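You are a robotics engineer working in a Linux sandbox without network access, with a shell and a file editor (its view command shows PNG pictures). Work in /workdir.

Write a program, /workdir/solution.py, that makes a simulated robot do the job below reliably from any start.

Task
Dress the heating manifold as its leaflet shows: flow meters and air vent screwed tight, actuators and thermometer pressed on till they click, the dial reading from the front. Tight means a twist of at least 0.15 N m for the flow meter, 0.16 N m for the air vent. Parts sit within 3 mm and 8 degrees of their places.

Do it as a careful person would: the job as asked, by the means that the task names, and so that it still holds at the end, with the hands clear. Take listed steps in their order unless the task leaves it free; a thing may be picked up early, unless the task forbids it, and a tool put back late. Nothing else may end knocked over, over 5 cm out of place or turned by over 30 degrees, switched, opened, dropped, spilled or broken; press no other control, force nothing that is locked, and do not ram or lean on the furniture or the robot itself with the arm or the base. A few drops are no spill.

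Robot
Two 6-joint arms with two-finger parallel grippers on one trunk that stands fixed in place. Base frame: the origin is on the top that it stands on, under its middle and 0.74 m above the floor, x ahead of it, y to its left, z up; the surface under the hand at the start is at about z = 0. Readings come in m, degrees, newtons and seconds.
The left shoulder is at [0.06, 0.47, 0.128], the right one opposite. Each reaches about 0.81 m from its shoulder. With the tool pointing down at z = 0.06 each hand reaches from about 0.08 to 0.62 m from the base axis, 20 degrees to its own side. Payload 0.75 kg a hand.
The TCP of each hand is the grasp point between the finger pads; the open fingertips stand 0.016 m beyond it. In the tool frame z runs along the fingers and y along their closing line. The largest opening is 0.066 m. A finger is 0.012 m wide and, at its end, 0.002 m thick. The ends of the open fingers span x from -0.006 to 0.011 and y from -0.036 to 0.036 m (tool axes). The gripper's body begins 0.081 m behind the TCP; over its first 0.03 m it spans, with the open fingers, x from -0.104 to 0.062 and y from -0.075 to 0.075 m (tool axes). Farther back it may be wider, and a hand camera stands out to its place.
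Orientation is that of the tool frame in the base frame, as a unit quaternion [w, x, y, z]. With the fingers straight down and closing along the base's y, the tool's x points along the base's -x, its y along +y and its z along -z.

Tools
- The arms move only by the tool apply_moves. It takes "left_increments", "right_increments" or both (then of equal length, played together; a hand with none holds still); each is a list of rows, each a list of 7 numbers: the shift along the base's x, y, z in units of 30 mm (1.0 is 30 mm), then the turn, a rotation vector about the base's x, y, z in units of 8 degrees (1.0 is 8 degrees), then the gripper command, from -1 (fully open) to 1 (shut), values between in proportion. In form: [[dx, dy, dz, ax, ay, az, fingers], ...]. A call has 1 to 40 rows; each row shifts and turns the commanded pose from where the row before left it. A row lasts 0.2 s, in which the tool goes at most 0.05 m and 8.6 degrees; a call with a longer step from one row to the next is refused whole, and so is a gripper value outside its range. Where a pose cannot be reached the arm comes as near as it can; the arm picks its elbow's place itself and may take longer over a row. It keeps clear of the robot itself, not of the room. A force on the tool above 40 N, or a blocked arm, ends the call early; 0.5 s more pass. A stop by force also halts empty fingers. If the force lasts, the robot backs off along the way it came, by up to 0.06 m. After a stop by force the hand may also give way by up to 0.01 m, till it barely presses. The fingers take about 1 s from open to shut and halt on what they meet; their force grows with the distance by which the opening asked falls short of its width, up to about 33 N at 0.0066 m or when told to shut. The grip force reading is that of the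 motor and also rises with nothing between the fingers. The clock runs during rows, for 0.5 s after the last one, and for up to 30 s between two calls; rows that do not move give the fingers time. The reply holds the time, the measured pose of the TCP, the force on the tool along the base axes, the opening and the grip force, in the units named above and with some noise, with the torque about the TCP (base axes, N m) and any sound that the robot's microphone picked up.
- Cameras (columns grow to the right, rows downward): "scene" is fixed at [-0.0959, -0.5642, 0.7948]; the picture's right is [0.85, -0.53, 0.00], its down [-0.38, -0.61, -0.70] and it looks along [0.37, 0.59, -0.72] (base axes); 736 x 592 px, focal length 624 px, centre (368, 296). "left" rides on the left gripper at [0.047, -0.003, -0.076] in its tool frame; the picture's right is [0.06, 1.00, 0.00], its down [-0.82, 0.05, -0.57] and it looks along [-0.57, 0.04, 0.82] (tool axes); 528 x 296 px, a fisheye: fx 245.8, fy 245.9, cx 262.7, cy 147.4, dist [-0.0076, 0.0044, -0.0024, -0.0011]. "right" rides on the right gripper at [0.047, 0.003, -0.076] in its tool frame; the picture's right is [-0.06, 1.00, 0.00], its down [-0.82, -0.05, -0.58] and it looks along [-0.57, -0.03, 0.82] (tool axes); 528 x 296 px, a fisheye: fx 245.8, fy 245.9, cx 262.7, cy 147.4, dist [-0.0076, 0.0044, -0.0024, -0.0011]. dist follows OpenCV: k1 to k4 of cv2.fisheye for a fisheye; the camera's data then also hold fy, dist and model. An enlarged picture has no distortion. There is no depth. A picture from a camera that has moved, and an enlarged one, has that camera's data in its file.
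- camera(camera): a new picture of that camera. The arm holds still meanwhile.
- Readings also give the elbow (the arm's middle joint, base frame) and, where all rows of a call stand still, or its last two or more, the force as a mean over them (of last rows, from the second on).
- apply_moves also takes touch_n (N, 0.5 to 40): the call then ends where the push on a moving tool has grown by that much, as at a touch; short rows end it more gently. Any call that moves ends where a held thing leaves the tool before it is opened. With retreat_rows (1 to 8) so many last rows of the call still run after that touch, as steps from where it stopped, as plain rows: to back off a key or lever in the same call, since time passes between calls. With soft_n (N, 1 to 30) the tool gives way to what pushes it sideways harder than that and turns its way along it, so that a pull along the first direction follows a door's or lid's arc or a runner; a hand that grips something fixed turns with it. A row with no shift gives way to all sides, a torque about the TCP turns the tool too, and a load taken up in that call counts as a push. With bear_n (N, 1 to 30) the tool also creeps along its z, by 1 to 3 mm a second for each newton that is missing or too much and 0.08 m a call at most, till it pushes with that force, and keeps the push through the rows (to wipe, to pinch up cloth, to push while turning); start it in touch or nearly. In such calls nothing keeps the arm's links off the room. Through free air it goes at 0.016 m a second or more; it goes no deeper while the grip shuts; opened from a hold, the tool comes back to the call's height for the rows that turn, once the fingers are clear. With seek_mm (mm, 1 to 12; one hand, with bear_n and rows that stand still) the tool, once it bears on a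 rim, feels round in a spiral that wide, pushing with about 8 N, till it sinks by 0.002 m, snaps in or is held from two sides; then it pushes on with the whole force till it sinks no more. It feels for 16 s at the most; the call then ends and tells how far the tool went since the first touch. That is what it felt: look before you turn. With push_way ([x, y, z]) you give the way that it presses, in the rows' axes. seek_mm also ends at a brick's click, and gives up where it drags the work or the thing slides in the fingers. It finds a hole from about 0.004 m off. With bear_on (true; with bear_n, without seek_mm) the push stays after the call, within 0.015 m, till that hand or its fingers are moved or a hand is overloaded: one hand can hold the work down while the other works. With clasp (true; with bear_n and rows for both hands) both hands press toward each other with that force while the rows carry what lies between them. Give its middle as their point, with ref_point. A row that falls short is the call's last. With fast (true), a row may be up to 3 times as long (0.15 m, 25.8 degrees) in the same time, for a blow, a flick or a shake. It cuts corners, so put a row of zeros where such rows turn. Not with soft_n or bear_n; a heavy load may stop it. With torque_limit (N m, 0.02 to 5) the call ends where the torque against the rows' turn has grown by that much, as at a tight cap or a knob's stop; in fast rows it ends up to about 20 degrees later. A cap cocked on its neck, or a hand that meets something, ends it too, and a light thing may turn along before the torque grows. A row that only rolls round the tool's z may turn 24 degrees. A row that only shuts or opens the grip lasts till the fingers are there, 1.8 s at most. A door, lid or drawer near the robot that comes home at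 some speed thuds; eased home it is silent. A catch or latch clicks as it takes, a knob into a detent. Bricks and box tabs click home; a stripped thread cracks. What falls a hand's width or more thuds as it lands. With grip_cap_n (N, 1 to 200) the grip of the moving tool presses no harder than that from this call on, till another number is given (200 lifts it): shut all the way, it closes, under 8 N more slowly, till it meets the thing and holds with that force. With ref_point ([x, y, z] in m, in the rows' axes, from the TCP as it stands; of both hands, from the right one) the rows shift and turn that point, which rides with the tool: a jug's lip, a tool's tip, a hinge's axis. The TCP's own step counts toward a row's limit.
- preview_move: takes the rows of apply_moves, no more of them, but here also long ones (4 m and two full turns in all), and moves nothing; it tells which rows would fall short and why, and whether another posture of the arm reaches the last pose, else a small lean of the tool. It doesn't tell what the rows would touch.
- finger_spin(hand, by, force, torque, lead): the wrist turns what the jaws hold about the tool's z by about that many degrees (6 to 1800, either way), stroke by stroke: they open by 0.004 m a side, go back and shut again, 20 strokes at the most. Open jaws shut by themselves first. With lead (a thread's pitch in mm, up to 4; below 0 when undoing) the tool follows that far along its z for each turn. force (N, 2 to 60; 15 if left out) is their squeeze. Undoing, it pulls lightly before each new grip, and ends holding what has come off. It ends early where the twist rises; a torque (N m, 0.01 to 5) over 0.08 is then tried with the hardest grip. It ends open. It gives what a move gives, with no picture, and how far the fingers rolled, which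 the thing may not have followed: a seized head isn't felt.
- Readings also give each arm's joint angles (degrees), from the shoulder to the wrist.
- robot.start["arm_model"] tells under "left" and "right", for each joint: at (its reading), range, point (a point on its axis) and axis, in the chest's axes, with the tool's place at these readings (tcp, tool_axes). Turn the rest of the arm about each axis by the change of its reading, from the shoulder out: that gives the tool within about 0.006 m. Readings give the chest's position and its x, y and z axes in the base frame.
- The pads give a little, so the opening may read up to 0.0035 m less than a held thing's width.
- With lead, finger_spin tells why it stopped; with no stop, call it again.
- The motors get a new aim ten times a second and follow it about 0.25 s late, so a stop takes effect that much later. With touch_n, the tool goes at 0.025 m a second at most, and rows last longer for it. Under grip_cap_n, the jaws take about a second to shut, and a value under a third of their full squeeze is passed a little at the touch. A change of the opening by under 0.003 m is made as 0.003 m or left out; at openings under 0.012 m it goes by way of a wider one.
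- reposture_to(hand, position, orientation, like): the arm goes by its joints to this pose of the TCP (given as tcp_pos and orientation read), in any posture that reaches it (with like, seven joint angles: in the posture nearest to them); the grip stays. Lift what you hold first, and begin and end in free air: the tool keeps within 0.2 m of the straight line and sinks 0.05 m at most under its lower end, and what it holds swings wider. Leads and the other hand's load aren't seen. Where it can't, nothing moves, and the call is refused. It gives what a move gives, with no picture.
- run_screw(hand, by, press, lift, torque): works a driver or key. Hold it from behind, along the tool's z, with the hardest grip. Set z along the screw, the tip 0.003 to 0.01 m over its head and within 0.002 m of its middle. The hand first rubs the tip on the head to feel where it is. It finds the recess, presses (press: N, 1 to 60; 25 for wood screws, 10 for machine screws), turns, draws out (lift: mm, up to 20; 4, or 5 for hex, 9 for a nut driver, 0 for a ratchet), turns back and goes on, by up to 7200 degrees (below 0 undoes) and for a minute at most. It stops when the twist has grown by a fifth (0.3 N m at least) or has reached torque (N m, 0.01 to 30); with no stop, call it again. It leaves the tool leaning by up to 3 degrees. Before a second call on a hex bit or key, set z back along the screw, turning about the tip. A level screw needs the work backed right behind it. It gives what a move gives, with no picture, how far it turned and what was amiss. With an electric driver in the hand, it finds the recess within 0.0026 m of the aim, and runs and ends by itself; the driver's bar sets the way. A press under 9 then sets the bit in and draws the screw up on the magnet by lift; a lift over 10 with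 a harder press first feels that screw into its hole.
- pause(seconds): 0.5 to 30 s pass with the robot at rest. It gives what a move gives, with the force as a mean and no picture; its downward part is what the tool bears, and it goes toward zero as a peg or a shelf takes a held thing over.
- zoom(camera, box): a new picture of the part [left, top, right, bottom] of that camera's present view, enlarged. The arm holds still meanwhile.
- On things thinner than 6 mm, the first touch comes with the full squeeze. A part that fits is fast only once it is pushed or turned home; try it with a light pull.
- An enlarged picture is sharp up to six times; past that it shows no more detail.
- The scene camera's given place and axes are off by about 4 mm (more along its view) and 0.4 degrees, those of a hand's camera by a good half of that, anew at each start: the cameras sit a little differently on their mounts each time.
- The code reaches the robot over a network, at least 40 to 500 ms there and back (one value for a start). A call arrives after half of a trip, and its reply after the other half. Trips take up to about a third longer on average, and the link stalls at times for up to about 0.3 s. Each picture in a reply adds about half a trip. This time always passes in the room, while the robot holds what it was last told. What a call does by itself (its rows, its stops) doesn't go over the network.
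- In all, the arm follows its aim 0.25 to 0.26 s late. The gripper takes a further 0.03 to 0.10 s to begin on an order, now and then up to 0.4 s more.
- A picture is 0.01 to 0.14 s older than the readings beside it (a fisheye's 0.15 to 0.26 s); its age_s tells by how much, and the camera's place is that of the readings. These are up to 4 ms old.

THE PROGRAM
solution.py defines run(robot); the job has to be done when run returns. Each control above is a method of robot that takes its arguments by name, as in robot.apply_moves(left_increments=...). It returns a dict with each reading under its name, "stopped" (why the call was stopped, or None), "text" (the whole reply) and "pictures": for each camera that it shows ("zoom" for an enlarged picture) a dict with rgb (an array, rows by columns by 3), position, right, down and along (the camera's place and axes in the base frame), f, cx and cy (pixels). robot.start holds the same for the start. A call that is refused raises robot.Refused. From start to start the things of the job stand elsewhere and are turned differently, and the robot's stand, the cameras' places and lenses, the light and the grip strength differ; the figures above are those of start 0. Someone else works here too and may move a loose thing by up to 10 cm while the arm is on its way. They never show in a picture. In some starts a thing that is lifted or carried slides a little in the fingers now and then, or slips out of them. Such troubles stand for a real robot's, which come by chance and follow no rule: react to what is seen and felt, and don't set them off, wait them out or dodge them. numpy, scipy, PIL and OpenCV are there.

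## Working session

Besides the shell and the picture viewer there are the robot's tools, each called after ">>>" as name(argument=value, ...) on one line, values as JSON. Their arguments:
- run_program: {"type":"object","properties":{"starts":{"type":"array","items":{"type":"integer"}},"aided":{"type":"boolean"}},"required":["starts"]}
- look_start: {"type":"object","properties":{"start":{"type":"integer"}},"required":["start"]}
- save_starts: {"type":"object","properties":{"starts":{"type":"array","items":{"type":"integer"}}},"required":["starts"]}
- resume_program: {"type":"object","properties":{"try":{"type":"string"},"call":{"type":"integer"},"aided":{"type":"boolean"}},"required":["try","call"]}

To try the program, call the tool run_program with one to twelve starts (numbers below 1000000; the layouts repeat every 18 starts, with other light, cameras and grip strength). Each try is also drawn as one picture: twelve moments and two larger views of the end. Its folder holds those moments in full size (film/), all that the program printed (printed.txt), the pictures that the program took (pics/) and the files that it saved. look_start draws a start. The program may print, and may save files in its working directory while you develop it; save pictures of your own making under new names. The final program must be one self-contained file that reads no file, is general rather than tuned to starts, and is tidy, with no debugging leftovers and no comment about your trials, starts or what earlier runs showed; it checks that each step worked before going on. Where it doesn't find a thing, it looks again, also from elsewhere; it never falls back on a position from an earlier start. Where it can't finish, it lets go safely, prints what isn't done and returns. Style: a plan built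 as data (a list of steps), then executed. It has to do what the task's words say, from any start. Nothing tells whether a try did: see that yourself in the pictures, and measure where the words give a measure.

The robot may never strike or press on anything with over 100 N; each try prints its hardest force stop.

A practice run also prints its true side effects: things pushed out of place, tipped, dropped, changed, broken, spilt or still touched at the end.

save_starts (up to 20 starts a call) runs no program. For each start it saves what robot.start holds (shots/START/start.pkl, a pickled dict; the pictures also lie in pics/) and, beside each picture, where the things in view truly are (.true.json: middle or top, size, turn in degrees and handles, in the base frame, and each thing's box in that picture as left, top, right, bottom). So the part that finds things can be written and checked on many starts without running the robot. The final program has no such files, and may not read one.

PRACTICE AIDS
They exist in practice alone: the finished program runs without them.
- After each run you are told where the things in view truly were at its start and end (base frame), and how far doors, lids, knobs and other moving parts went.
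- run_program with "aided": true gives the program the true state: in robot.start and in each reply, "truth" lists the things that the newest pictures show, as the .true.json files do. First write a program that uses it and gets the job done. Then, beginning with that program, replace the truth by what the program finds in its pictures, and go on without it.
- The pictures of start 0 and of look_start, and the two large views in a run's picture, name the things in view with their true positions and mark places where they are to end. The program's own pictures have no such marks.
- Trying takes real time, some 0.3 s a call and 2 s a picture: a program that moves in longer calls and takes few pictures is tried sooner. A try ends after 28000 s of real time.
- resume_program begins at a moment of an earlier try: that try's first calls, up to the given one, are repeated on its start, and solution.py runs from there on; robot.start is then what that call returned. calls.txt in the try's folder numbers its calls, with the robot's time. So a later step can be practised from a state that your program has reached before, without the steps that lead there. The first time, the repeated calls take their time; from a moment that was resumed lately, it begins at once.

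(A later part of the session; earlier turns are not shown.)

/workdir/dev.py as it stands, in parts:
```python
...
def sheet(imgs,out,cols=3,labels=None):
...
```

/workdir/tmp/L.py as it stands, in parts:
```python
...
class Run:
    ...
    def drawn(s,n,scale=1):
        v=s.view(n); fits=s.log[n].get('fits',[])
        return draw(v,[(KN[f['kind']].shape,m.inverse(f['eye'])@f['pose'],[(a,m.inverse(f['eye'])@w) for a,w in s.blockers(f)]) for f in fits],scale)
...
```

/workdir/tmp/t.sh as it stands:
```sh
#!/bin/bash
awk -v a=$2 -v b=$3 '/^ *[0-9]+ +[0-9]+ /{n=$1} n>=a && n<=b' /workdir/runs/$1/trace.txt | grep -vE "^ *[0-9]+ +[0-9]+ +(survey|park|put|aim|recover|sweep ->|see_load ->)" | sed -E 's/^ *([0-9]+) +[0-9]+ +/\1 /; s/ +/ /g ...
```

>>> run_program(starts=[91,92,93,94,95,97,98,99,103,104,105,107])

```text
start 91: the program ran to its end; ended at 1137 s after 422 calls; force stops 0; side effects: none; picture: runs/033_start91/film.png
truly, at the start (base frame, m): heating manifold middle [0.313, -0.027, 0.061], turned -91.0 degrees; adapter ring middle [0.213, 0.326, 0.017], turned -137.0 degrees; adapter ring middle [0.284, 0.333, 0.017], turned -107.0 degrees; adapter ring middle [0.192, 0.259, 0.017], turned 103.0 degrees; actuator middle [0.379, 0.391, 0.03], turned -151.0 degrees; actuator middle [0.378, 0.252, 0.036], turned -91.0 degrees; actuator middle [0.377, 0.177, 0.036], turned -91.0 degrees; flow meter middle [0.38, -0.253, 0.049], turned -91.0 degrees; flow meter middle [0.379, -0.313, 0.049], turned -91.0 degrees; flow meter middle [0.378, -0.373, 0.049], turned -91.0 degrees; air vent middle [0.269, -0.261, 0.046], turned -91.0 degrees; dial thermometer middle [0.268, -0.351, 0.03], turned -91.0 degrees; manifold kit board middle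 [0.333, -0.027, 0.017], turned -91.0 degrees; manifold leaflet middle [0.651, -0.055, 0.133], turned -89.0 degrees
truly, at the end (base frame, m): heating manifold middle [0.313, -0.026, 0.061], turned -91.0 degrees; adapter ring middle [0.268, -0.02, 0.1], turned -124.0 degrees; adapter ring middle [0.267, -0.08, 0.1], turned 57.0 degrees; adapter ring middle [0.268, 0.039, 0.1], turned 164.0 degrees; actuator middle [0.269, 0.04, 0.128], turned -95.0 degrees; actuator middle [0.267, -0.08, 0.128], turned -119.0 degrees; actuator middle [0.268, -0.02, 0.128], turned -92.0 degrees; flow meter middle [0.363, -0.022, 0.126], turned -59.0 degrees; flow meter middle [0.364, 0.038, 0.126], turned -106.0 degrees; flow meter middle [0.362, -0.082, 0.126], turned -47.0 degrees; air vent middle [0.361, -0.145, 0.123], turned -86.0 degrees; dial thermometer middle [0.266, -0.143, 0.109], turned -91.0 degrees; wax tin middle [0.23, 0.635, 0.01], turned -90.0 degrees; yellow carton middle [0.265, 0.715, 0.009], turned -84.0 degrees; brown mailer right inner wall middle [0.103, 0.709, 0.002], turned to 0.0 degrees (shut 90.0, open 0.0); brown mailer right lid wing middle [0.276, 0.796, 0.002], turned to 0.0 degrees (shut 90.0, open 0.0)
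truly, parts that move: brown mailer right inner wall turns from 90 (shut) to 0 (open) degrees: 0 at the start, 0 to 0 on the way, 0 at the end; brown mailer right lid wing turns from 90 (shut) to 0 (open) degrees: 0 at the start, 0 to 0 on the way, 0 at the end
The manifold is dressed.
calls 422 sim 1137 s real 2080 s

start 92: the program ran to its end; ended at 1222 s after 486 calls; force stops 0; side effects: none; picture: runs/033_start92/film.png
truly, at the start (base frame, m): heating manifold middle [0.316, 0.041, 0.061], turned -11.0 degrees; adapter ring middle [0.257, 0.284, 0.017], turned -87.0 degrees; adapter ring middle [0.185, 0.365, 0.014], turned -168.0 degrees; adapter ring middle [0.24, 0.221, 0.017], turned 94.0 degrees; actuator middle [0.381, 0.381, 0.03], turned -151.0 degrees; actuator middle [0.385, 0.275, 0.036], turned -90.0 degrees; actuator middle [0.385, 0.2, 0.036], turned -90.0 degrees; flow meter middle [0.395, -0.23, 0.049], turned -90.0 degrees; flow meter middle [0.395, -0.29, 0.049], turned -90.0 degrees; flow meter middle [0.395, -0.35, 0.049], turned -90.0 degrees; air vent middle [0.285, -0.24, 0.046], turned -90.0 degrees; dial thermometer middle [0.285, -0.33, 0.03], turned -90.0 degrees; manifold kit board middle [0.345, -0.005, 0.017], turned -90.0 degrees; manifold leaflet middle [0.637, -0.006, 0.133], turned -91.0 degrees
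truly, at the end (base frame, m): heating manifold middle [0.316, 0.041, 0.061], turned -11.0 degrees; adapter ring middle [0.362, -0.014, 0.1], turned 143.0 degrees; adapter ring middle [0.244, 0.009, 0.1], turned -114.0 degrees; adapter ring middle [0.303, -0.002, 0.1], turned 130.0 degrees; actuator middle [0.244, 0.009, 0.128], turned -112.0 degrees; actuator middle [0.362, -0.014, 0.128], turned -116.0 degrees; actuator middle [0.303, -0.002, 0.128], turned -101.0 degrees; flow meter middle [0.32, 0.091, 0.126], turned -67.0 degrees; flow meter middle [0.379, 0.08, 0.126], turned -116.0 degrees; flow meter middle [0.261, 0.102, 0.126], turned -40.0 degrees; air vent middle [0.441, 0.068, 0.123], turned -140.0 degrees; dial thermometer middle [0.424, -0.025, 0.109], turned -11.0 degrees; wax tin middle [0.23, 0.635, 0.01], turned -90.0 degrees; yellow carton middle [0.265, 0.715, 0.009], turned -84.0 degrees; brown mailer right lid wing middle [0.276, 0.796, 0.002], turned to 0.0 degrees (shut 90.0, open 0.0); brown mailer right inner wall middle [0.103, 0.709, 0.002], turned to 0.0 degrees (shut 90.0, open 0.0)
truly, parts that move: brown mailer right inner wall turns from 90 (shut) to 0 (open) degrees: 0 at the start, 0 to 0 on the way, 0 at the end; brown mailer right lid wing turns from 90 (shut) to 0 (open) degrees: 0 at the start, 0 to 0 on the way, 0 at the end; brown mailer right wall top turns from 90 (shut) to 0 (open) degrees: 0 at the start, 0 to 0 on the way, 0 at the end
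set in the adapter ring 1: the adapter ring isn't where it was
The manifold is dressed.
calls 486 sim 1222 s real 2197 s

start 93: the program ran to its end; ended at 1537 s after 634 calls; force stops 0; side effects: none; picture: runs/033_start93/film.png
truly, at the start (base frame, m): heating manifold middle [0.326, 0.037, 0.061], turned 0.0 degrees; adapter ring middle [0.274, 0.194, 0.017], turned 131.0 degrees; adapter ring middle [0.303, 0.349, 0.017], turned -78.0 degrees; adapter ring middle [0.044, 0.195, 0.008], turned -91.0 degrees; actuator middle [0.389, 0.389, 0.03], turned 92.0 degrees; actuator middle [0.371, 0.267, 0.03], turned 37.0 degrees; actuator middle [0.393, 0.184, 0.03], turned -82.0 degrees; flow meter middle [0.395, -0.23, 0.049], turned -90.0 degrees; flow meter middle [0.395, -0.29, 0.049], turned -90.0 degrees; flow meter middle [0.395, -0.35, 0.049], turned -90.0 degrees; air vent middle [0.285, -0.24, 0.046], turned -90.0 degrees; dial thermometer middle [0.285, -0.33, 0.03], turned -90.0 degrees; manifold kit board middle [0.345, -0.005, 0.017], turned -90.0 degrees; manifold leaflet middle [0.618, 0.048, 0.133], turned -92.0 degrees
truly, at the end (base frame, m): heating manifold middle [0.326, 0.037, 0.061], turned 0.0 degrees; adapter ring middle [0.321, -0.008, 0.1], turned -98.0 degrees; adapter ring middle [0.381, -0.008, 0.1], turned 164.0 degrees; adapter ring middle [0.261, -0.007, 0.1], turned -91.0 degrees; actuator middle [0.321, -0.008, 0.128], turned -101.0 degrees; actuator middle [0.381, -0.008, 0.128], turned -27.0 degrees; actuator middle [0.261, -0.008, 0.128], turned 65.0 degrees; flow meter middle [0.321, 0.087, 0.126], turned -85.0 degrees; flow meter middle [0.381, 0.087, 0.126], turned 60.0 degrees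; flow meter middle [0.261, 0.087, 0.126], turned -41.0 degrees; air vent middle [0.444, 0.087, 0.123], turned 141.0 degrees; dial thermometer middle [0.444, -0.008, 0.109], turned 0.0 degrees; wax tin middle [0.23, 0.635, 0.01], turned -90.0 degrees; yellow carton middle [0.265, 0.715, 0.009], turned -84.0 degrees; brown mailer right inner wall middle [0.103, 0.709, 0.002], turned to 0.0 degrees (shut 90.0, open 0.0); brown mailer right lid wing middle [0.276, 0.796, 0.002], turned to 0.0 degrees (shut 90.0, open 0.0)
truly, parts that move: brown mailer right inner wall turns from 90 (shut) to 0 (open) degrees: 0 at the start, 0 to 0 on the way, 0 at the end; brown mailer right lid wing turns from 90 (shut) to 0 (open) degrees: 0 at the start, 0 to 0 on the way, 0 at the end
set in the flow meter 3: the flow meter doesn't go in
set in the flow meter 3: the flow meter doesn't go in
set in the adapter ring 2: the adapter ring isn't where it was
The manifold is dressed.
calls 634 sim 1537 s real 2650 s

start 94: the program ran to its end; ended at 1280 s after 530 calls; force stops 0; side effects: none; picture: runs/033_start94/film.png
truly, at the start (base frame, m): heating manifold middle [0.321, -0.01, 0.061], turned -91.0 degrees; adapter ring middle [0.226, 0.363, 0.017], turned 140.0 degrees; adapter ring middle [0.196, 0.068, 0.017], turned -139.0 degrees; adapter ring middle [0.212, 0.241, 0.017], turned 46.0 degrees; actuator middle [0.396, 0.403, 0.03], turned 156.0 degrees; actuator middle [0.38, 0.259, 0.03], turned 180.0 degrees; actuator middle [0.384, 0.194, 0.036], turned -91.0 degrees; flow meter middle [0.387, -0.236, 0.049], turned -91.0 degrees; flow meter middle [0.386, -0.296, 0.049], turned -91.0 degrees; flow meter middle [0.385, -0.356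, 0.049], turned -91.0 degrees; air vent middle [0.277, -0.244, 0.046], turned -91.0 degrees; dial thermometer middle [0.276, -0.334, 0.03], turned -91.0 degrees; manifold kit board middle [0.341, -0.01, 0.017], turned -91.0 degrees; manifold leaflet middle [0.643, 0.085, 0.133], turned -92.0 degrees
truly, at the end (base frame, m): heating manifold middle [0.32, -0.01, 0.061], turned -91.0 degrees; adapter ring middle [0.275, -0.064, 0.1], turned -114.0 degrees; adapter ring middle [0.277, 0.055, 0.1], turned -79.0 degrees; adapter ring middle [0.275, -0.005, 0.1], turned 75.0 degrees; actuator middle [0.277, 0.055, 0.128], turned -118.0 degrees; actuator middle [0.275, -0.005, 0.128], turned -169.0 degrees; actuator middle [0.274, -0.065, 0.128], turned -121.0 degrees; flow meter middle [0.37, -0.006, 0.126], turned -63.0 degrees; flow meter middle [0.372, 0.054, 0.126], turned -107.0 degrees; flow meter middle [0.369, -0.066, 0.126], turned -57.0 degrees; air vent middle [0.368, -0.129, 0.123], turned -92.0 degrees; dial thermometer middle [0.273, -0.128, 0.109], turned -90.0 degrees; wax tin middle [0.23, 0.635, 0.01], turned -90.0 degrees; yellow carton middle [0.265, 0.715, 0.009], turned -84.0 degrees; brown mailer right inner wall middle [0.103, 0.709, 0.002], turned to 0.0 degrees (shut 90.0, open 0.0); brown mailer right lid wing middle [0.276, 0.796, 0.002], turned to 0.0 degrees (shut 90.0, open 0.0)
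truly, parts that move: brown mailer right inner wall turns from 90 (shut) to 0 (open) degrees: 0 at the start, 0 to 0 on the way, 0 at the end; brown mailer right lid wing turns from 90 (shut) to 0 (open) degrees: 0 at the start, 0 to 0 on the way, 0 at the end; brown mailer right wall top turns from 90 (shut) to 0 (open) degrees: 0 at the start, 0 to 0 on the way, 0 at the end
The manifold is dressed.
calls 530 sim 1280 s real 2341 s

start 95: the program ran to its end; ended at 1037 s after 428 calls; force stops 0; side effects: none; picture: runs/033_start95/film.png
truly, at the start (base frame, m): heating manifold middle [0.322, -0.111, 0.061], turned -90.0 degrees; adapter ring middle [0.293, 0.303, 0.017], turned -169.0 degrees; adapter ring middle [0.232, 0.307, 0.017], turned 95.0 degrees; adapter ring middle [0.197, 0.09, 0.017], turned -43.0 degrees; actuator middle [0.37, 0.242, 0.03], turned 85.0 degrees; actuator middle [0.385, 0.168, 0.036], turned -90.0 degrees; actuator middle [0.384, 0.093, 0.036], turned -90.0 degrees; flow meter middle [0.391, -0.337, 0.049], turned -90.0 degrees; flow meter middle [0.39, -0.397, 0.049], turned -90.0 degrees; flow meter middle [0.39, -0.457, 0.049], turned -90.0 degrees; air vent middle [0.28, -0.346, 0.046], turned -90.0 degrees; dial thermometer middle [0.28, -0.436, 0.03], turned -90.0 degrees; manifold kit board middle [0.342, -0.111, 0.017], turned -90.0 degrees; manifold leaflet middle [0.643, -0.094, 0.133], turned -84.0 degrees
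truly, at the end (base frame, m): heating manifold middle [0.322, -0.112, 0.061], turned -91.0 degrees; adapter ring middle [0.278, -0.047, 0.1], turned 145.0 degrees; adapter ring middle [0.277, -0.106, 0.1], turned 48.0 degrees; adapter ring middle [0.276, -0.166, 0.1], turned -89.0 degrees; actuator middle [0.278, -0.046, 0.128], turned -131.0 degrees; actuator middle [0.276, -0.166, 0.128], turned -106.0 degrees; actuator middle [0.277, -0.106, 0.128], turned -106.0 degrees; flow meter middle [0.373, -0.047, 0.126], turned -84.0 degrees; flow meter middle [0.371, -0.167, 0.126], turned -59.0 degrees; flow meter middle [0.372, -0.107, 0.126], turned -76.0 degrees; air vent middle [0.37, -0.23, 0.123], turned -88.0 degrees; dial thermometer middle [0.275, -0.229, 0.109], turned -90.0 degrees; wax tin middle [0.23, 0.535, 0.01], turned -90.0 degrees; yellow carton middle [0.265, 0.615, 0.009], turned -84.0 degrees; brown mailer right lid wing middle [0.276, 0.696, 0.002], turned to 0.0 degrees (shut 90.0, open 0.0); brown mailer right back ear middle [0.189, 0.685, 0.002], turned to 0.0 degrees (shut 90.0, open 0.0)
truly, parts that move: brown mailer right lid wing turns from 90 (shut) to 0 (open) degrees: 0 at the start, 0 to 0 on the way, 0 at the end; brown mailer right back ear turns from 90 (shut) to 0 (open) degrees: 0 at the start, 0 to 0 on the way, 0 at the end; brown mailer right inner wall turns from 90 (shut) to 0 (open) degrees: 0 at the start, 0 to 0 on the way, 0 at the end
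The manifold is dressed.
calls 428 sim 1037 s real 1980 s

start 97: the program ran to its end; ended at 1228 s after 499 calls; force stops 0; side effects: none; picture: runs/033_start97/film.png
truly, at the start (base frame, m): heating manifold middle [0.335, -0.02, 0.061], turned -103.0 degrees; adapter ring middle [0.07, 0.253, 0.008], turned 125.0 degrees; adapter ring middle [0.24, 0.262, 0.017], turned -167.0 degrees; adapter ring middle [0.232, 0.423, 0.014], turned -163.0 degrees; actuator middle [0.373, 0.388, 0.03], turned 164.0 degrees; actuator middle [0.385, 0.275, 0.036], turned -90.0 degrees; actuator middle [0.385, 0.2, 0.036], turned -90.0 degrees; flow meter middle [0.395, -0.23, 0.049], turned -90.0 degrees; flow meter middle [0.395, -0.29, 0.049], turned -90.0 degrees; flow meter middle [0.395, -0.35, 0.049], turned -90.0 degrees; air vent middle [0.285, -0.24, 0.046], turned -90.0 degrees; dial thermometer middle [0.304, -0.334, 0.03], turned -152.0 degrees; manifold kit board middle [0.345, -0.005, 0.017], turned -90.0 degrees; manifold leaflet middle [0.628, -0.108, 0.133], turned -90.0 degrees
truly, at the end (base frame, m): heating manifold middle [0.335, -0.02, 0.061], turned -104.0 degrees; adapter ring middle [0.292, -0.005, 0.1], turned 173.0 degrees; adapter ring middle [0.278, -0.063, 0.1], turned -151.0 degrees; adapter ring middle [0.307, 0.053, 0.1], turned -178.0 degrees; actuator middle [0.306, 0.053, 0.128], turned -130.0 degrees; actuator middle [0.292, -0.005, 0.128], turned -133.0 degrees; actuator middle [0.278, -0.063, 0.128], turned -118.0 degrees; flow meter middle [0.384, -0.027, 0.126], turned -91.0 degrees; flow meter middle [0.37, -0.086, 0.126], turned -71.0 degrees; flow meter middle [0.398, 0.031, 0.126], turned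 -44.0 degrees; air vent middle [0.356, -0.147, 0.123], turned -79.0 degrees; dial thermometer middle [0.263, -0.125, 0.109], turned -103.0 degrees; wax tin middle [0.23, 0.635, 0.01], turned -90.0 degrees; yellow carton middle [0.265, 0.715, 0.009], turned -84.0 degrees; brown mailer right inner wall middle [0.103, 0.709, 0.002], turned to 0.0 degrees (shut 90.0, open 0.0); brown mailer right lid wing middle [0.276, 0.796, 0.002], turned to 0.0 degrees (shut 90.0, open 0.0)
truly, parts that move: brown mailer right inner wall turns from 90 (shut) to 0 (open) degrees: 0 at the start, 0 to 0 on the way, 0 at the end; brown mailer right lid wing turns from 90 (shut) to 0 (open) degrees: 0 at the start, 0 to 0 on the way, 0 at the end; brown mailer right wall top turns from 90 (shut) to 0 (open) degrees: 0 at the start, 0 to 0 on the way, 0 at the end
The manifold is dressed.
calls 499 sim 1228 s real 2293 s

start 98: the program ran to its end; ended at 1223 s after 448 calls; force stops 0; side effects: none; picture: runs/033_start98/film.png
truly, at the start (base frame, m): heating manifold middle [0.32, -0.017, 0.061], turned -91.0 degrees; adapter ring middle [0.265, 0.383, 0.017], turned -124.0 degrees; adapter ring middle [0.218, 0.186, 0.017], turned 10.0 degrees; adapter ring middle [0.205, 0.278, 0.017], turned 152.0 degrees; actuator middle [0.385, 0.337, 0.036], turned -91.0 degrees; actuator middle [0.384, 0.262, 0.036], turned -91.0 degrees; actuator middle [0.383, 0.187, 0.036], turned -91.0 degrees; flow meter middle [0.387, -0.243, 0.049], turned -91.0 degrees; flow meter middle [0.386, -0.303, 0.049], turned -91.0 degrees; flow meter middle [0.386, -0.363, 0.049], turned -91.0 degrees; air vent middle [0.277, -0.251, 0.046], turned -91.0 degrees; dial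 thermometer middle [0.276, -0.341, 0.03], turned -91.0 degrees; manifold kit board middle [0.34, -0.017, 0.017], turned -91.0 degrees; manifold leaflet middle [0.655, -0.042, 0.133], turned -96.0 degrees
truly, at the end (base frame, m): heating manifold middle [0.32, -0.017, 0.061], turned -91.0 degrees; adapter ring middle [0.275, -0.011, 0.1], turned 160.0 degrees; adapter ring middle [0.275, 0.049, 0.1], turned 44.0 degrees; adapter ring middle [0.274, -0.071, 0.1], turned 32.0 degrees; actuator middle [0.274, -0.071, 0.128], turned -136.0 degrees; actuator middle [0.275, -0.011, 0.128], turned -136.0 degrees; actuator middle [0.276, 0.049, 0.128], turned -76.0 degrees; flow meter middle [0.37, -0.013, 0.126], turned -107.0 degrees; flow meter middle [0.371, 0.047, 0.126], turned 97.0 degrees; flow meter middle [0.369, -0.073, 0.126], turned -46.0 degrees; air vent middle [0.368, -0.136, 0.123], turned -89.0 degrees; dial thermometer middle [0.273, -0.134, 0.109], turned -91.0 degrees; wax tin middle [0.23, 0.635, 0.01], turned -90.0 degrees; yellow carton middle [0.265, 0.715, 0.009], turned -84.0 degrees; brown mailer right lid wing middle [0.276, 0.796, 0.002], turned to 0.0 degrees (shut 90.0, open 0.0)
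truly, parts that move: brown mailer right lid wing turns from 90 (shut) to 0 (open) degrees: 0 at the start, 0 to 0 on the way, 0 at the end; brown mailer right inner wall turns from 90 (shut) to 0 (open) degrees: 0 at the start, 0 to 0 on the way, 0 at the end
The manifold is dressed.
calls 448 sim 1222 s real 2257 s

start 99: the program ran to its end; ended at 1152 s after 434 calls; force stops 0; side effects: none; picture: runs/033_start99/film.png
truly, at the start (base frame, m): heating manifold middle [0.31, -0.045, 0.061], turned -171.0 degrees; adapter ring middle [0.253, 0.398, 0.014], turned -23.0 degrees; adapter ring middle [0.229, 0.323, 0.017], turned 8.0 degrees; adapter ring middle [0.255, 0.259, 0.017], turned 45.0 degrees; actuator middle [0.366, 0.324, 0.03], turned 15.0 degrees; actuator middle [0.376, 0.25, 0.036], turned -90.0 degrees; actuator middle [0.376, 0.175, 0.036], turned -90.0 degrees; flow meter middle [0.383, -0.255, 0.049], turned -90.0 degrees; flow meter middle [0.383, -0.315, 0.049], turned -90.0 degrees; flow meter middle [0.383, -0.375, 0.049], turned -90.0 degrees; air vent middle [0.273, -0.264, 0.046], turned -90.0 degrees; dial thermometer middle [0.273, -0.354, 0.03], turned -90.0 degrees; manifold kit board middle [0.335, -0.029, 0.017], turned -90.0 degrees; manifold leaflet middle [0.645, -0.078, 0.133], turned -87.0 degrees
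truly, at the end (base frame, m): heating manifold middle [0.31, -0.046, 0.061], turned -171.0 degrees; adapter ring middle [0.249, -0.009, 0.1], turned 0.0 degrees; adapter ring middle [0.309, 0.0, 0.1], turned -58.0 degrees; adapter ring middle [0.368, 0.009, 0.1], turned -22.0 degrees; actuator middle [0.249, -0.009, 0.128], turned -40.0 degrees; actuator middle [0.368, 0.009, 0.128], turned -112.0 degrees; actuator middle [0.309, 0.0, 0.128], turned -98.0 degrees; flow meter middle [0.323, -0.094, 0.126], turned -68.0 degrees; flow meter middle [0.382, -0.085, 0.126], turned -91.0 degrees; flow meter middle [0.263, -0.103, 0.126], turned -48.0 degrees; air vent middle [0.201, -0.113, 0.123], turned -62.0 degrees; dial thermometer middle [0.187, -0.019, 0.109], turned -171.0 degrees; wax tin middle [0.23, 0.635, 0.01], turned -90.0 degrees; yellow carton middle [0.265, 0.715, 0.009], turned -84.0 degrees; brown mailer right lid wing middle [0.276, 0.796, 0.002], turned to 0.0 degrees (shut 90.0, open 0.0); brown mailer right back ear middle [0.188, 0.785, 0.002], turned to 0.0 degrees (shut 90.0, open 0.0)
truly, parts that move: brown mailer right lid wing turns from 90 (shut) to 0 (open) degrees: 0 at the start, 0 to 0 on the way, 0 at the end; brown mailer right back ear turns from 90 (shut) to 0 (open) degrees: 0 at the start, 0 to 0 on the way, 0 at the end
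The manifold is dressed.
calls 434 sim 1152 s real 2080 s

start 103: the program ran to its end; ended at 1185 s after 478 calls; force stops 0; side effects: none; picture: runs/033_start103/film.png
truly, at the start (base frame, m): heating manifold middle [0.331, -0.023, 0.061], turned -178.0 degrees; adapter ring middle [0.113, 0.194, 0.008], turned 178.0 degrees; adapter ring middle [0.191, 0.13, 0.015], turned 108.0 degrees; adapter ring middle [0.253, 0.292, 0.017], turned 147.0 degrees; actuator middle [0.376, 0.363, 0.03], turned 97.0 degrees; actuator middle [0.376, 0.295, 0.03], turned -99.0 degrees; actuator middle [0.395, 0.189, 0.03], turned -95.0 degrees; flow meter middle [0.395, -0.23, 0.049], turned -90.0 degrees; flow meter middle [0.395, -0.29, 0.049], turned -90.0 degrees; flow meter middle [0.395, -0.35, 0.049], turned -90.0 degrees; air vent middle [0.285, -0.24, 0.046], turned -90.0 degrees; dial thermometer middle [0.285, -0.33, 0.03], turned -90.0 degrees; manifold kit board middle [0.345, -0.005, 0.017], turned -90.0 degrees; manifold leaflet middle [0.651, 0.026, 0.133], turned -93.0 degrees
truly, at the end (base frame, m): heating manifold middle [0.331, -0.024, 0.061], turned -178.0 degrees; adapter ring middle [0.335, 0.021, 0.1], turned 176.0 degrees; adapter ring middle [0.274, 0.019, 0.1], turned 84.0 degrees; adapter ring middle [0.394, 0.024, 0.1], turned 58.0 degrees; actuator middle [0.274, 0.019, 0.128], turned -84.0 degrees; actuator middle [0.394, 0.023, 0.128], turned -114.0 degrees; actuator middle [0.334, 0.021, 0.128], turned -123.0 degrees; flow meter middle [0.337, -0.074, 0.126], turned -64.0 degrees; flow meter middle [0.397, -0.072, 0.126], turned -108.0 degrees; flow meter middle [0.277, -0.076, 0.126], turned -71.0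 degrees; air vent middle [0.214, -0.078, 0.123], turned -59.0 degrees; dial thermometer middle [0.211, 0.017, 0.109], turned -178.0 degrees; wax tin middle [0.23, 0.635, 0.01], turned -90.0 degrees; yellow carton middle [0.265, 0.715, 0.009], turned -84.0 degrees; brown mailer right lid wing middle [0.276, 0.796, 0.002], turned to 0.0 degrees (shut 90.0, open 0.0); brown mailer right inner wall middle [0.103, 0.709, 0.002], turned to 0.0 degrees (shut 90.0, open 0.0)
truly, parts that move: brown mailer right inner wall turns from 90 (shut) to 0 (open) degrees: 0 at the start, 0 to 0 on the way, 0 at the end; brown mailer right lid wing turns from 90 (shut) to 0 (open) degrees: 0 at the start, 0 to 0 on the way, 0 at the end
The manifold is dressed.
calls 478 sim 1185 s real 2162 s

start 104: the program ran to its end; ended at 1151 s after 471 calls; force stops 0; side effects: none; picture: runs/033_start104/film.png
truly, at the start (base frame, m): heating manifold middle [0.311, -0.017, 0.061], turned -89.0 degrees; adapter ring middle [0.198, 0.228, 0.017], turned 37.0 degrees; adapter ring middle [0.227, 0.296, 0.017], turned -108.0 degrees; adapter ring middle [0.269, 0.236, 0.017], turned -84.0 degrees; actuator middle [0.38, 0.372, 0.03], turned 53.0 degrees; actuator middle [0.369, 0.263, 0.036], turned -89.0 degrees; actuator middle [0.369, 0.188, 0.036], turned -89.0 degrees; flow meter middle [0.383, -0.242, 0.049], turned -89.0 degrees; flow meter middle [0.384, -0.302, 0.049], turned -89.0 degrees; flow meter middle [0.384, -0.362, 0.049], turned -89.0 degrees; air vent middle [0.273, -0.253, 0.046], turned -89.0 degrees; dial thermometer middle [0.274, -0.343, 0.03], turned -89.0 degrees; manifold kit board middle [0.331, -0.017, 0.017], turned -89.0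 degrees; manifold leaflet middle [0.623, 0.041, 0.133], turned -95.0 degrees
truly, at the end (base frame, m): heating manifold middle [0.311, -0.018, 0.061], turned -90.0 degrees; adapter ring middle [0.266, -0.013, 0.1], turned 67.0 degrees; adapter ring middle [0.267, -0.073, 0.1], turned 59.0 degrees; adapter ring middle [0.265, 0.047, 0.1], turned -57.0 degrees; actuator middle [0.266, 0.047, 0.128], turned -116.0 degrees; actuator middle [0.266, -0.013, 0.128], turned -119.0 degrees; actuator middle [0.267, -0.073, 0.128], turned -120.0 degrees; flow meter middle [0.361, -0.012, 0.126], turned -74.0 degrees; flow meter middle [0.361, 0.048, 0.126], turned 48.0 degrees; flow meter middle [0.362, -0.072, 0.126], turned -72.0 degrees; air vent middle [0.362, -0.135, 0.123], turned -85.0 degrees; dial thermometer middle [0.267, -0.136, 0.109], turned -88.0 degrees; wax tin middle [0.23, 0.635, 0.01], turned -90.0 degrees; yellow carton middle [0.265, 0.715, 0.009], turned -84.0 degrees; brown mailer right lid wing middle [0.276, 0.796, 0.002], turned to 0.0 degrees (shut 90.0, open 0.0)
truly, parts that move: brown mailer right lid wing turns from 90 (shut) to 0 (open) degrees: 0 at the start, 0 to 0 on the way, 0 at the end; brown mailer right inner wall turns from 90 (shut) to 0 (open) degrees: 0 at the start, 0 to 0 on the way, 0 at the end
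set in the thermometer: the thermometer isn't where it was
The manifold is dressed.
calls 471 sim 1150 s real 2219 s

start 105: the program ran to its end; ended at 1183 s after 460 calls; force stops 0; side effects: none; picture: runs/033_start105/film.png
truly, at the start (base frame, m): heating manifold middle [0.311, -0.016, 0.061], turned -91.0 degrees; adapter ring middle [0.171, 0.353, 0.012], turned 23.0 degrees; adapter ring middle [0.291, 0.309, 0.017], turned -61.0 degrees; adapter ring middle [0.174, 0.204, 0.013], turned -31.0 degrees; actuator middle [0.398, 0.363, 0.03], turned 123.0 degrees; actuator middle [0.376, 0.263, 0.036], turned -91.0 degrees; actuator middle [0.375, 0.188, 0.036], turned -91.0 degrees; flow meter middle [0.376, -0.242, 0.049], turned -91.0 degrees; flow meter middle [0.375, -0.302, 0.049], turned -91.0 degrees; flow meter middle [0.374, -0.362, 0.049], turned -91.0 degrees; air vent middle [0.266, -0.25, 0.046], turned -91.0 degrees; dial thermometer middle [0.245, -0.351, 0.03], turned -139.0 degrees; manifold kit board middle [0.331, -0.016, 0.017], turned -91.0 degrees; manifold leaflet middle [0.621, 0.089, 0.133], turned -85.0 degrees
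truly, at the end (base frame, m): heating manifold middle [0.31, -0.016, 0.061], turned -91.0 degrees; adapter ring middle [0.265, -0.009, 0.1], turned -42.0 degrees; adapter ring middle [0.264, -0.069, 0.1], turned -107.0 degrees; adapter ring middle [0.266, 0.05, 0.1], turned -90.0 degrees; actuator middle [0.266, 0.05, 0.128], turned -118.0 degrees; actuator middle [0.265, -0.01, 0.128], turned -122.0 degrees; actuator middle [0.264, -0.07, 0.128], turned -92.0 degrees; flow meter middle [0.359, -0.072, 0.126], turned -74.0 degrees; flow meter middle [0.361, 0.048, 0.126], turned -123.0 degrees; flow meter middle [0.36, -0.012, 0.126], turned -75.0 degrees; air vent middle [0.357, -0.135, 0.123], turned -86.0 degrees; dial thermometer middle [0.262, -0.132, 0.109], turned -92.0 degrees; wax tin middle [0.23, 0.635, 0.01], turned -90.0 degrees; yellow carton middle [0.265, 0.715, 0.009], turned -84.0 degrees; brown mailer right inner wall middle [0.103, 0.709, 0.002], turned to 0.0 degrees (shut 90.0, open 0.0); brown mailer right lid wing middle [0.276, 0.796, 0.002], turned to 0.0 degrees (shut 90.0, open 0.0)
truly, parts that move: brown mailer right inner wall turns from 90 (shut) to 0 (open) degrees: 0 at the start, 0 to 0 on the way, 0 at the end; brown mailer right lid wing turns from 90 (shut) to 0 (open) degrees: 0 at the start, 0 to 0 on the way, 0 at the end; brown mailer right wall top turns from 90 (shut) to 0 (open) degrees: 0 at the start, 0 to 0 on the way, 0 at the end
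The manifold is dressed.
calls 460 sim 1183 s real 2161 s

start 107: the program ran to its end; ended at 1476 s after 532 calls; force stops 0; side effects: none; picture: runs/033_start107/film.png
truly, at the start (base frame, m): heating manifold middle [0.325, -0.005, 0.061], turned -90.0 degrees; adapter ring middle [0.066, 0.311, 0.008], turned -78.0 degrees; adapter ring middle [0.239, 0.411, 0.017], turned 97.0 degrees; adapter ring middle [0.191, 0.113, 0.015], turned -27.0 degrees; actuator middle [0.393, 0.404, 0.03], turned -172.0 degrees; actuator middle [0.395, 0.306, 0.03], turned -82.0 degrees; actuator middle [0.375, 0.213, 0.03], turned 140.0 degrees; flow meter middle [0.395, -0.23, 0.049], turned -90.0 degrees; flow meter middle [0.395, -0.29, 0.049], turned -90.0 degrees; flow meter middle [0.395, -0.35, 0.049], turned -90.0 degrees; air vent middle [0.285, -0.24, 0.046], turned -90.0 degrees; dial thermometer middle [0.266, -0.321, 0.03], turned -132.0 degrees; manifold kit board middle [0.345, -0.005, 0.017], turned -90.0 degrees; manifold leaflet middle [0.639, 0.077, 0.133], turned -91.0 degrees
truly, at the end (base frame, m): heating manifold middle [0.325, -0.005, 0.061], turned -90.0 degrees; adapter ring middle [0.279, 0.06, 0.1], turned -150.0 degrees; adapter ring middle [0.28, -0.06, 0.1], turned 8.0 degrees; adapter ring middle [0.28, 0.0, 0.1], turned -29.0 degrees; actuator middle [0.28, 0.0, 0.128], turned -56.0 degrees; actuator middle [0.28, 0.06, 0.128], turned 36.0 degrees; actuator middle [0.28, -0.06, 0.128], turned -50.0 degrees; flow meter middle [0.375, 0.0, 0.126], turned -117.0 degrees; flow meter middle [0.375, 0.06, 0.126], turned -126.0 degrees; flow meter middle [0.375, -0.06, 0.126], turned -57.0 degrees; air vent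 middle [0.375, -0.123, 0.123], turned -90.0 degrees; dial thermometer middle [0.28, -0.123, 0.109], turned -91.0 degrees; wax tin middle [0.23, 0.635, 0.01], turned -90.0 degrees; yellow carton middle [0.265, 0.715, 0.009], turned -84.0 degrees; brown mailer right inner wall middle [0.103, 0.709, 0.002], turned to 0.0 degrees (shut 90.0, open 0.0); brown mailer right lid wing middle [0.276, 0.796, 0.002], turned to 0.0 degrees (shut 90.0, open 0.0)
truly, parts that move: brown mailer right inner wall turns from 90 (shut) to 0 (open) degrees: 0 at the start, 0 to 0 on the way, 0 at the end; brown mailer right lid wing turns from 90 (shut) to 0 (open) degrees: 0 at the start, 0 to 0 on the way, 0 at the end; brown mailer right back ear turns from 90 (shut) to 0 (open) degrees: 0 at the start, 0 to 0 on the way, 0 at the end
set in the adapter ring 2: the adapter ring isn't where it was
The manifold is dressed.
calls 532 sim 1476 s real 2492 s
```

```bash
cd /workdir/tmp && cp -r ../src ../keep/src_033; python3 st.py 033; for d in ../runs/033_start*; do echo -n "${d##*start}: "; grep "stroke -> True" $d/trace.txt | sed -E 's/.*twist ([0-9.]+).*/\1/' | tr '\n' ' '; echo -n " | snaps $(grep -c 'snap' $d/trace.txt) pops $(grep -c 'pop' $d/trace.txt) other: "; grep "heard" $d/trace.txt | grep -v snap | cut -c1-100 | tr '\n' ';'; echo; done
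```

```text
find the manifold                n 12 sim med 11 max 35 real 51 cpu 8
calibrate the left arm           n 12 sim med 27 max 29 real 53 cpu 8
calibrate the right arm          n 12 sim med 23 max 25 real 54 cpu 8
find the board                   n 12 sim med 6 max 6 real 11 cpu 1
find the parts                   n 12 sim med 68 max 92 real 264 cpu 46
set in the flow meter            n 36 sim med 54 max 296 real 92 cpu 12
screw tight the flow meter       n 36 sim med 76 max 240 real 139 cpu 2
set in the air vent              n 12 sim med 48 max 58 real 72 cpu 14
screw tight the air vent         n 12 sim med 91 max 208 real 136 cpu 2
set in the adapter ring          n 36 sim med 52 max 97 real 88 cpu 12
set in the actuator              n 36 sim med 70 max 163 real 123 cpu 15
press home the actuator          n 36 sim med 0 max 0 real 0 cpu 0
set in the thermometer           n 12 sim med 56 max 86 real 86 cpu 10
press home the thermometer       n 12 sim med 0 max 0 real 0 cpu 0
let go                           n 12 sim med 2 max 2 real 1 cpu 0
draw the hands clear             n 12 sim med 4 max 6 real 4 cpu 0
set in the flow meter 93:x7x7x7|x8x8x8|x7x7x7|!.x12.x12.x12|.x (clean 35)
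set in the air vent  (clean 12)
set in the adapter ring 104:x5S 107:!.. 92:!.. 93:!.. 94:x4S|.. 97:x3S (clean 30)
set in the actuator  (clean 36)
set in the thermometer 104:!..P 92:x6x6..P (clean 10)
103: 0.31 0.30 0.31 0.37  | snaps 4 pops 0 other: 
104: 0.33 0.39 0.39 0.34  | snaps 4 pops 0 other: 
105: 0.35 0.43 0.36 0.36  | snaps 4 pops 0 other: 
107: 0.31 0.42 0.43 0.33  | snaps 4 pops 0 other: 
91: 0.36 0.33 0.43 0.37  | snaps 4 pops 0 other: 
92: 0.48 0.30 0.45 0.36  | snaps 4 pops 0 other: 
93: 0.57 0.34 0.32 0.39  | snaps 4 pops 0 other: 
94: 0.60 0.41 0.36 0.48  | snaps 4 pops 0 other: 
95: 0.36 0.50 0.54 0.34  | snaps 4 pops 0 other: 
97: 0.44 0.35 0.33 0.32  | snaps 4 pops 0 other: 
98: 0.30 0.41 0.42 0.37  | snaps 4 pops 0 other: 
99: 0.31 0.45 0.32 0.33  | snaps 4 pops 0 other: 
```

```bash
cd /workdir/tmp && a=$(grep -n "===== set in the flow meter 3" ../runs/033_start93/trace.txt | cut -d: -f2 | awk '{print $1}'); ./t.sh 033_start93 $a $((a+110)) 140 | grep -vE "learn ->|fit <flow.*sup 0.00" | head -90
```

```text
42 observe -> 
 <actuator [393.3 188.3 30.3] tilt 89 sup 0.86 ev 273 >
 <ring [302.5 352.9 17.2] tilt 4 sup 0.94 ev 271 >
 <actuator [371.3 272.1 30.9] tilt 90 sup 0.87 ev 248 >
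 <actuator [388.1 393.6 30.2] tilt 90 sup 0.87 ev 244 >
42 ===== done real 285 s cpu 49 s
42 ===== set in the flow meter 3
42 inspect (<flow meter [397.6 -285.4 40.2] tilt 0 sup 0.97 ev 199 >)
46 observe -> 
 <flow meter [398.4 -345.6 42.2] tilt 0 sup 0.79 ev 126 >
 <flow meter [398.4 -285.7 40.7] tilt 0 sup 0.78 ev 118 >
46 plan_move -> right lean 24 to [381.9 91.5 95.6]/0 port
46 take (right, <flow meter [398.4 -285.7 40.7] tilt 0 sup 0.78 ev 118 >, [0. 7.3 34.2]/156)
49 fit <flow meter [398.3 -285.7 40.8] tilt 0 sup 0.89 ev 168 > moved [-0.2 -0.1 0.1]
49 fit <flow meter [398.3 -285.7 40.8] tilt 0 sup 0.89 ev 168 > moved [-0.2 -0.1 -0.2]
54 shut_on -> 24.3 [397.1 -279.6 46.8]/155
58 fit <flow meter [380.7 94.4 141.3] tilt 1 sup 0.55 ev 2 > moved [0.7 5.6 0.9]
63 sink -> False off [-0.7 1.8 7.3] F [-13.7 -21.8 -2.1]
67 sink -> False off [0.1 0. 7.4] F [1.4 2. 7. ]
71 sink -> False off [0. -0.2 7.4] F [-7.6 -11.3 4.2]
71 lower -> False
78 sink -> False off [0.1 0.2 7.6] F [-1.5 -2.8 7. ]
83 sink -> False off [0.1 0.2 7.6] F [-12.8 -21.8 -1.4]
87 sink -> False off [-0.1 0.5 7.6] F [-12. -18.6 3. ]
87 lower -> False
94 sink -> False off [0.6 0.3 7.2] F [-13.5 -21.2 -1.1]
97 sink -> False off [0.2 1. 7.3] F [10.2 17.1 14.1]
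102 sink -> False off [-0.4 1.6 7.1] F [10.1 16.7 14.7]
102 lower -> False
103 SETBACK in put the flow meter doesn't go in
110 sink -> True off [0.2 0.5 -1.1] F [1. 3. 6.1]
112 sink -> False off [1.2 0.9 12.2] F [-3.2 1.3 29.6]
115 sink -> True off [-0.8 0.6 0. ] F [2.5 1.5 4.8]
117 sink -> False off [-0. 0.9 12.1] F [-4.9 -1.1 30.3]
120 sink -> True off [-0.6 -0.4 -1.3] F [1.7 1.8 4.8]
122 sink -> False off [-0.2 0.1 12.2] F [-5.3 -0.4 27.9]
122 lower -> False
127 sink -> True off [-0.8 0.7 -0.9] F [2.1 2.4 5.4]
129 sink -> False off [0.2 1. 12. ] F [-1.4 3.2 28. ]
131 sink -> True off [-0.1 -0.1 0.3] F [1.2 2.7 4.5]
133 sink -> False off [0.6 0.4 12. ] F [-4.7 0.9 27.1]
137 sink -> True off [-0.2 -1.6 -1.4] F [1.5 1.3 5.7]
139 sink -> False off [0.1 -0.9 12. ] F [-10. -5.5 24. ]
139 lower -> False
145 sink -> True off [-0.3 -1. -0.9] F [2.1 2. 5.2]
147 sink -> False off [0.5 -0.5 12. ] F [-3.4 -0.6 27. ]
150 sink -> True off [-0.6 -0.6 -0.4] F [2.1 1.2 4.4]
152 sink -> False off [0.1 -0. 11.7] F [-1.4 2.9 28.1]
```

```bash
cd /workdir/tmp && export OMP_NUM_THREADS=1; ./t.sh 033_start93 152 215 140 | grep -vE "learn ->|fit <flow.*sup 0.00" | head -50; grep -E "^ +(5[5-9]|7[0-9]|8[0-9]|9[0-9]|10[0-9]) .*(see_load|fit|learn)" ../runs/033_start93/trace.txt | sed -E 's/ +/ /g' | cut -c1-130; python3 - <<'E'
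from L import *
R=Run('033_start93'); ns=[n for n,e in R.log.items() if e['r']['pictures'] and 45<n<200]; print(ns)
sheet([R.drawn(n) for n in ns[:9]],'o.png',3,ns[:9])
E
```

```text
152 sink -> False off [0.1 -0. 11.7] F [-1.4 2.9 28.1]
156 sink -> True off [-0.2 -0.4 -0.3] F [2.4 2.6 4.7]
158 sink -> False off [-0.4 -0.5 12.1] F [-0.8 3.2 29.1]
158 lower -> False
159 SETBACK in put the flow meter doesn't go in
164 sink -> True off [0.2 0.1 1.3] F [-1.5 2.3 17.7]
164 lower -> True
167 inspect (<flow meter [228.6 -378. 37.4] tilt 1 sup 1.00 ev inf >)
170 observe -> 
 <thermometer [288.6 -325.8 37.4] tilt 1 sup 0.81 ev 318 >
 <air vent [287.9 -233.8 52.7] tilt 0 sup 0.94 ev 231 >
 <flow meter [225.7 -372.1 36.7] tilt 0 sup 0.98 ev 206 >
170 plan_move -> right lean 48 to [381.5 90.5 95.6]/0 port
170 take (right, <flow meter [225.7 -372.1 36.7] tilt 0 sup 0.98 ev 206 >, [-2.5 9.4 30.8]/132)
173 fit <flow meter [226.4 -370.5 36.7] tilt 0 sup 0.78 ev 249 > moved [0.6 1.6 0. ]
173 fit <flow meter [226.3 -370.3 37. ] tilt 0 sup 0.78 ev 247 > moved [1.4 -0.8 -4. ]
176 shut_on -> 24.3 [223.6 -360.3 40.2]/132
180 fit <flow meter [381.5 92.1 142. ] tilt 0 sup 0.85 ev 168 > moved [-0.1 -0.3 -0.2]
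184 sink -> True off [0.3 0.7 -0. ] F [-0.9 -2.7 3.3]
184 lower -> True
185 fit <flow meter [381.6 91.5 122.4] tilt 0 sup 0.82 ev 160 > moved [0. 0. -0.1]
185 entered -> True foot [0.1 0.5 -0.2]
189 fit <flow meter [381.7 91.3 122.2] tilt 1 sup 0.83 ev 301 > moved [-0. 0.2 4.5]
189 see_mounted -> flow meter 3 4.550 above seat, spin 150.3
189 ===== done real 567 s cpu 29 s
189 ===== screw tight the flow meter 3
189 longest_stroke -> left lean 0 310
197 shut_on -> 24.3 [382.4 90.4 127.4]/180
198 stroke -> False twist 0.03 off [1.3 -0.1 -1.5] F [0.4 -0.8 2.1]
202 shut_on -> 24.3 [381.6 91.9 127.5]/180
203 stroke -> False twist 0.05 off [-0.4 0.5 -1.1] F [13.6 -15. -0.6]
206 shut_on -> 24.3 [381.7 92.6 127.8]/180
207 stroke -> False twist 0.05 off [-0.7 0.9 -0.8] F [1.4 -0.7 -3.9]
212 shut_on -> 24.3 [382.3 90.5 129.7]/180
213 !! stopped in row 14 (left hand): the torque grew by the amount asked
215 stroke -> True twist 0.57 off [-1.5 1.6 1.7] F [2.4 -3. 0.1]
 58 189 fit <flow meter [380.7 94.4 141.3] tilt 1 sup 0.55 ev 2 > moved [0.7 5.6 0.9]
 58 189 see_load -> held [-1.6 -1.5 34.4] axis [ 21.6 -0.7 -53.1]
 58 189 learn -> sup 0.75 n 317 
 73 212 fit <flow meter [380.6 89.1 141.9] tilt 0 sup 0.00 ev 0 > moved [0. 0. 0.]
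 73 212 see_load -> held [-1.6 -1.5 34.4] axis [ 21.6 -0.7 -53.1]
 73 212 learn -> sup 0.82 n 373 
 89 236 fit <flow meter [381.7 89.2 142.2] tilt 0 sup 0.00 ev 0 > moved [ 0. -0. -0.]
 89 236 see_load -> held [-1.6 -1.5 34.4] axis [ 21.6 -0.7 -53.1]
 89 236 learn -> sup 0.80 n 369 
 107 270 fit <flow meter [ 398.8 -286.8 74.6] tilt 1 sup 0.00 ev 0 > moved [0. 0. 0.]
 107 270 see_load -> held [-1.6 -1.5 34.4] axis [ 21.6 -0.7 -53.1]
[46, 49, 58, 73, 89, 107, 124, 141, 162, 170, 173, 180, 185, 189, 193]
```

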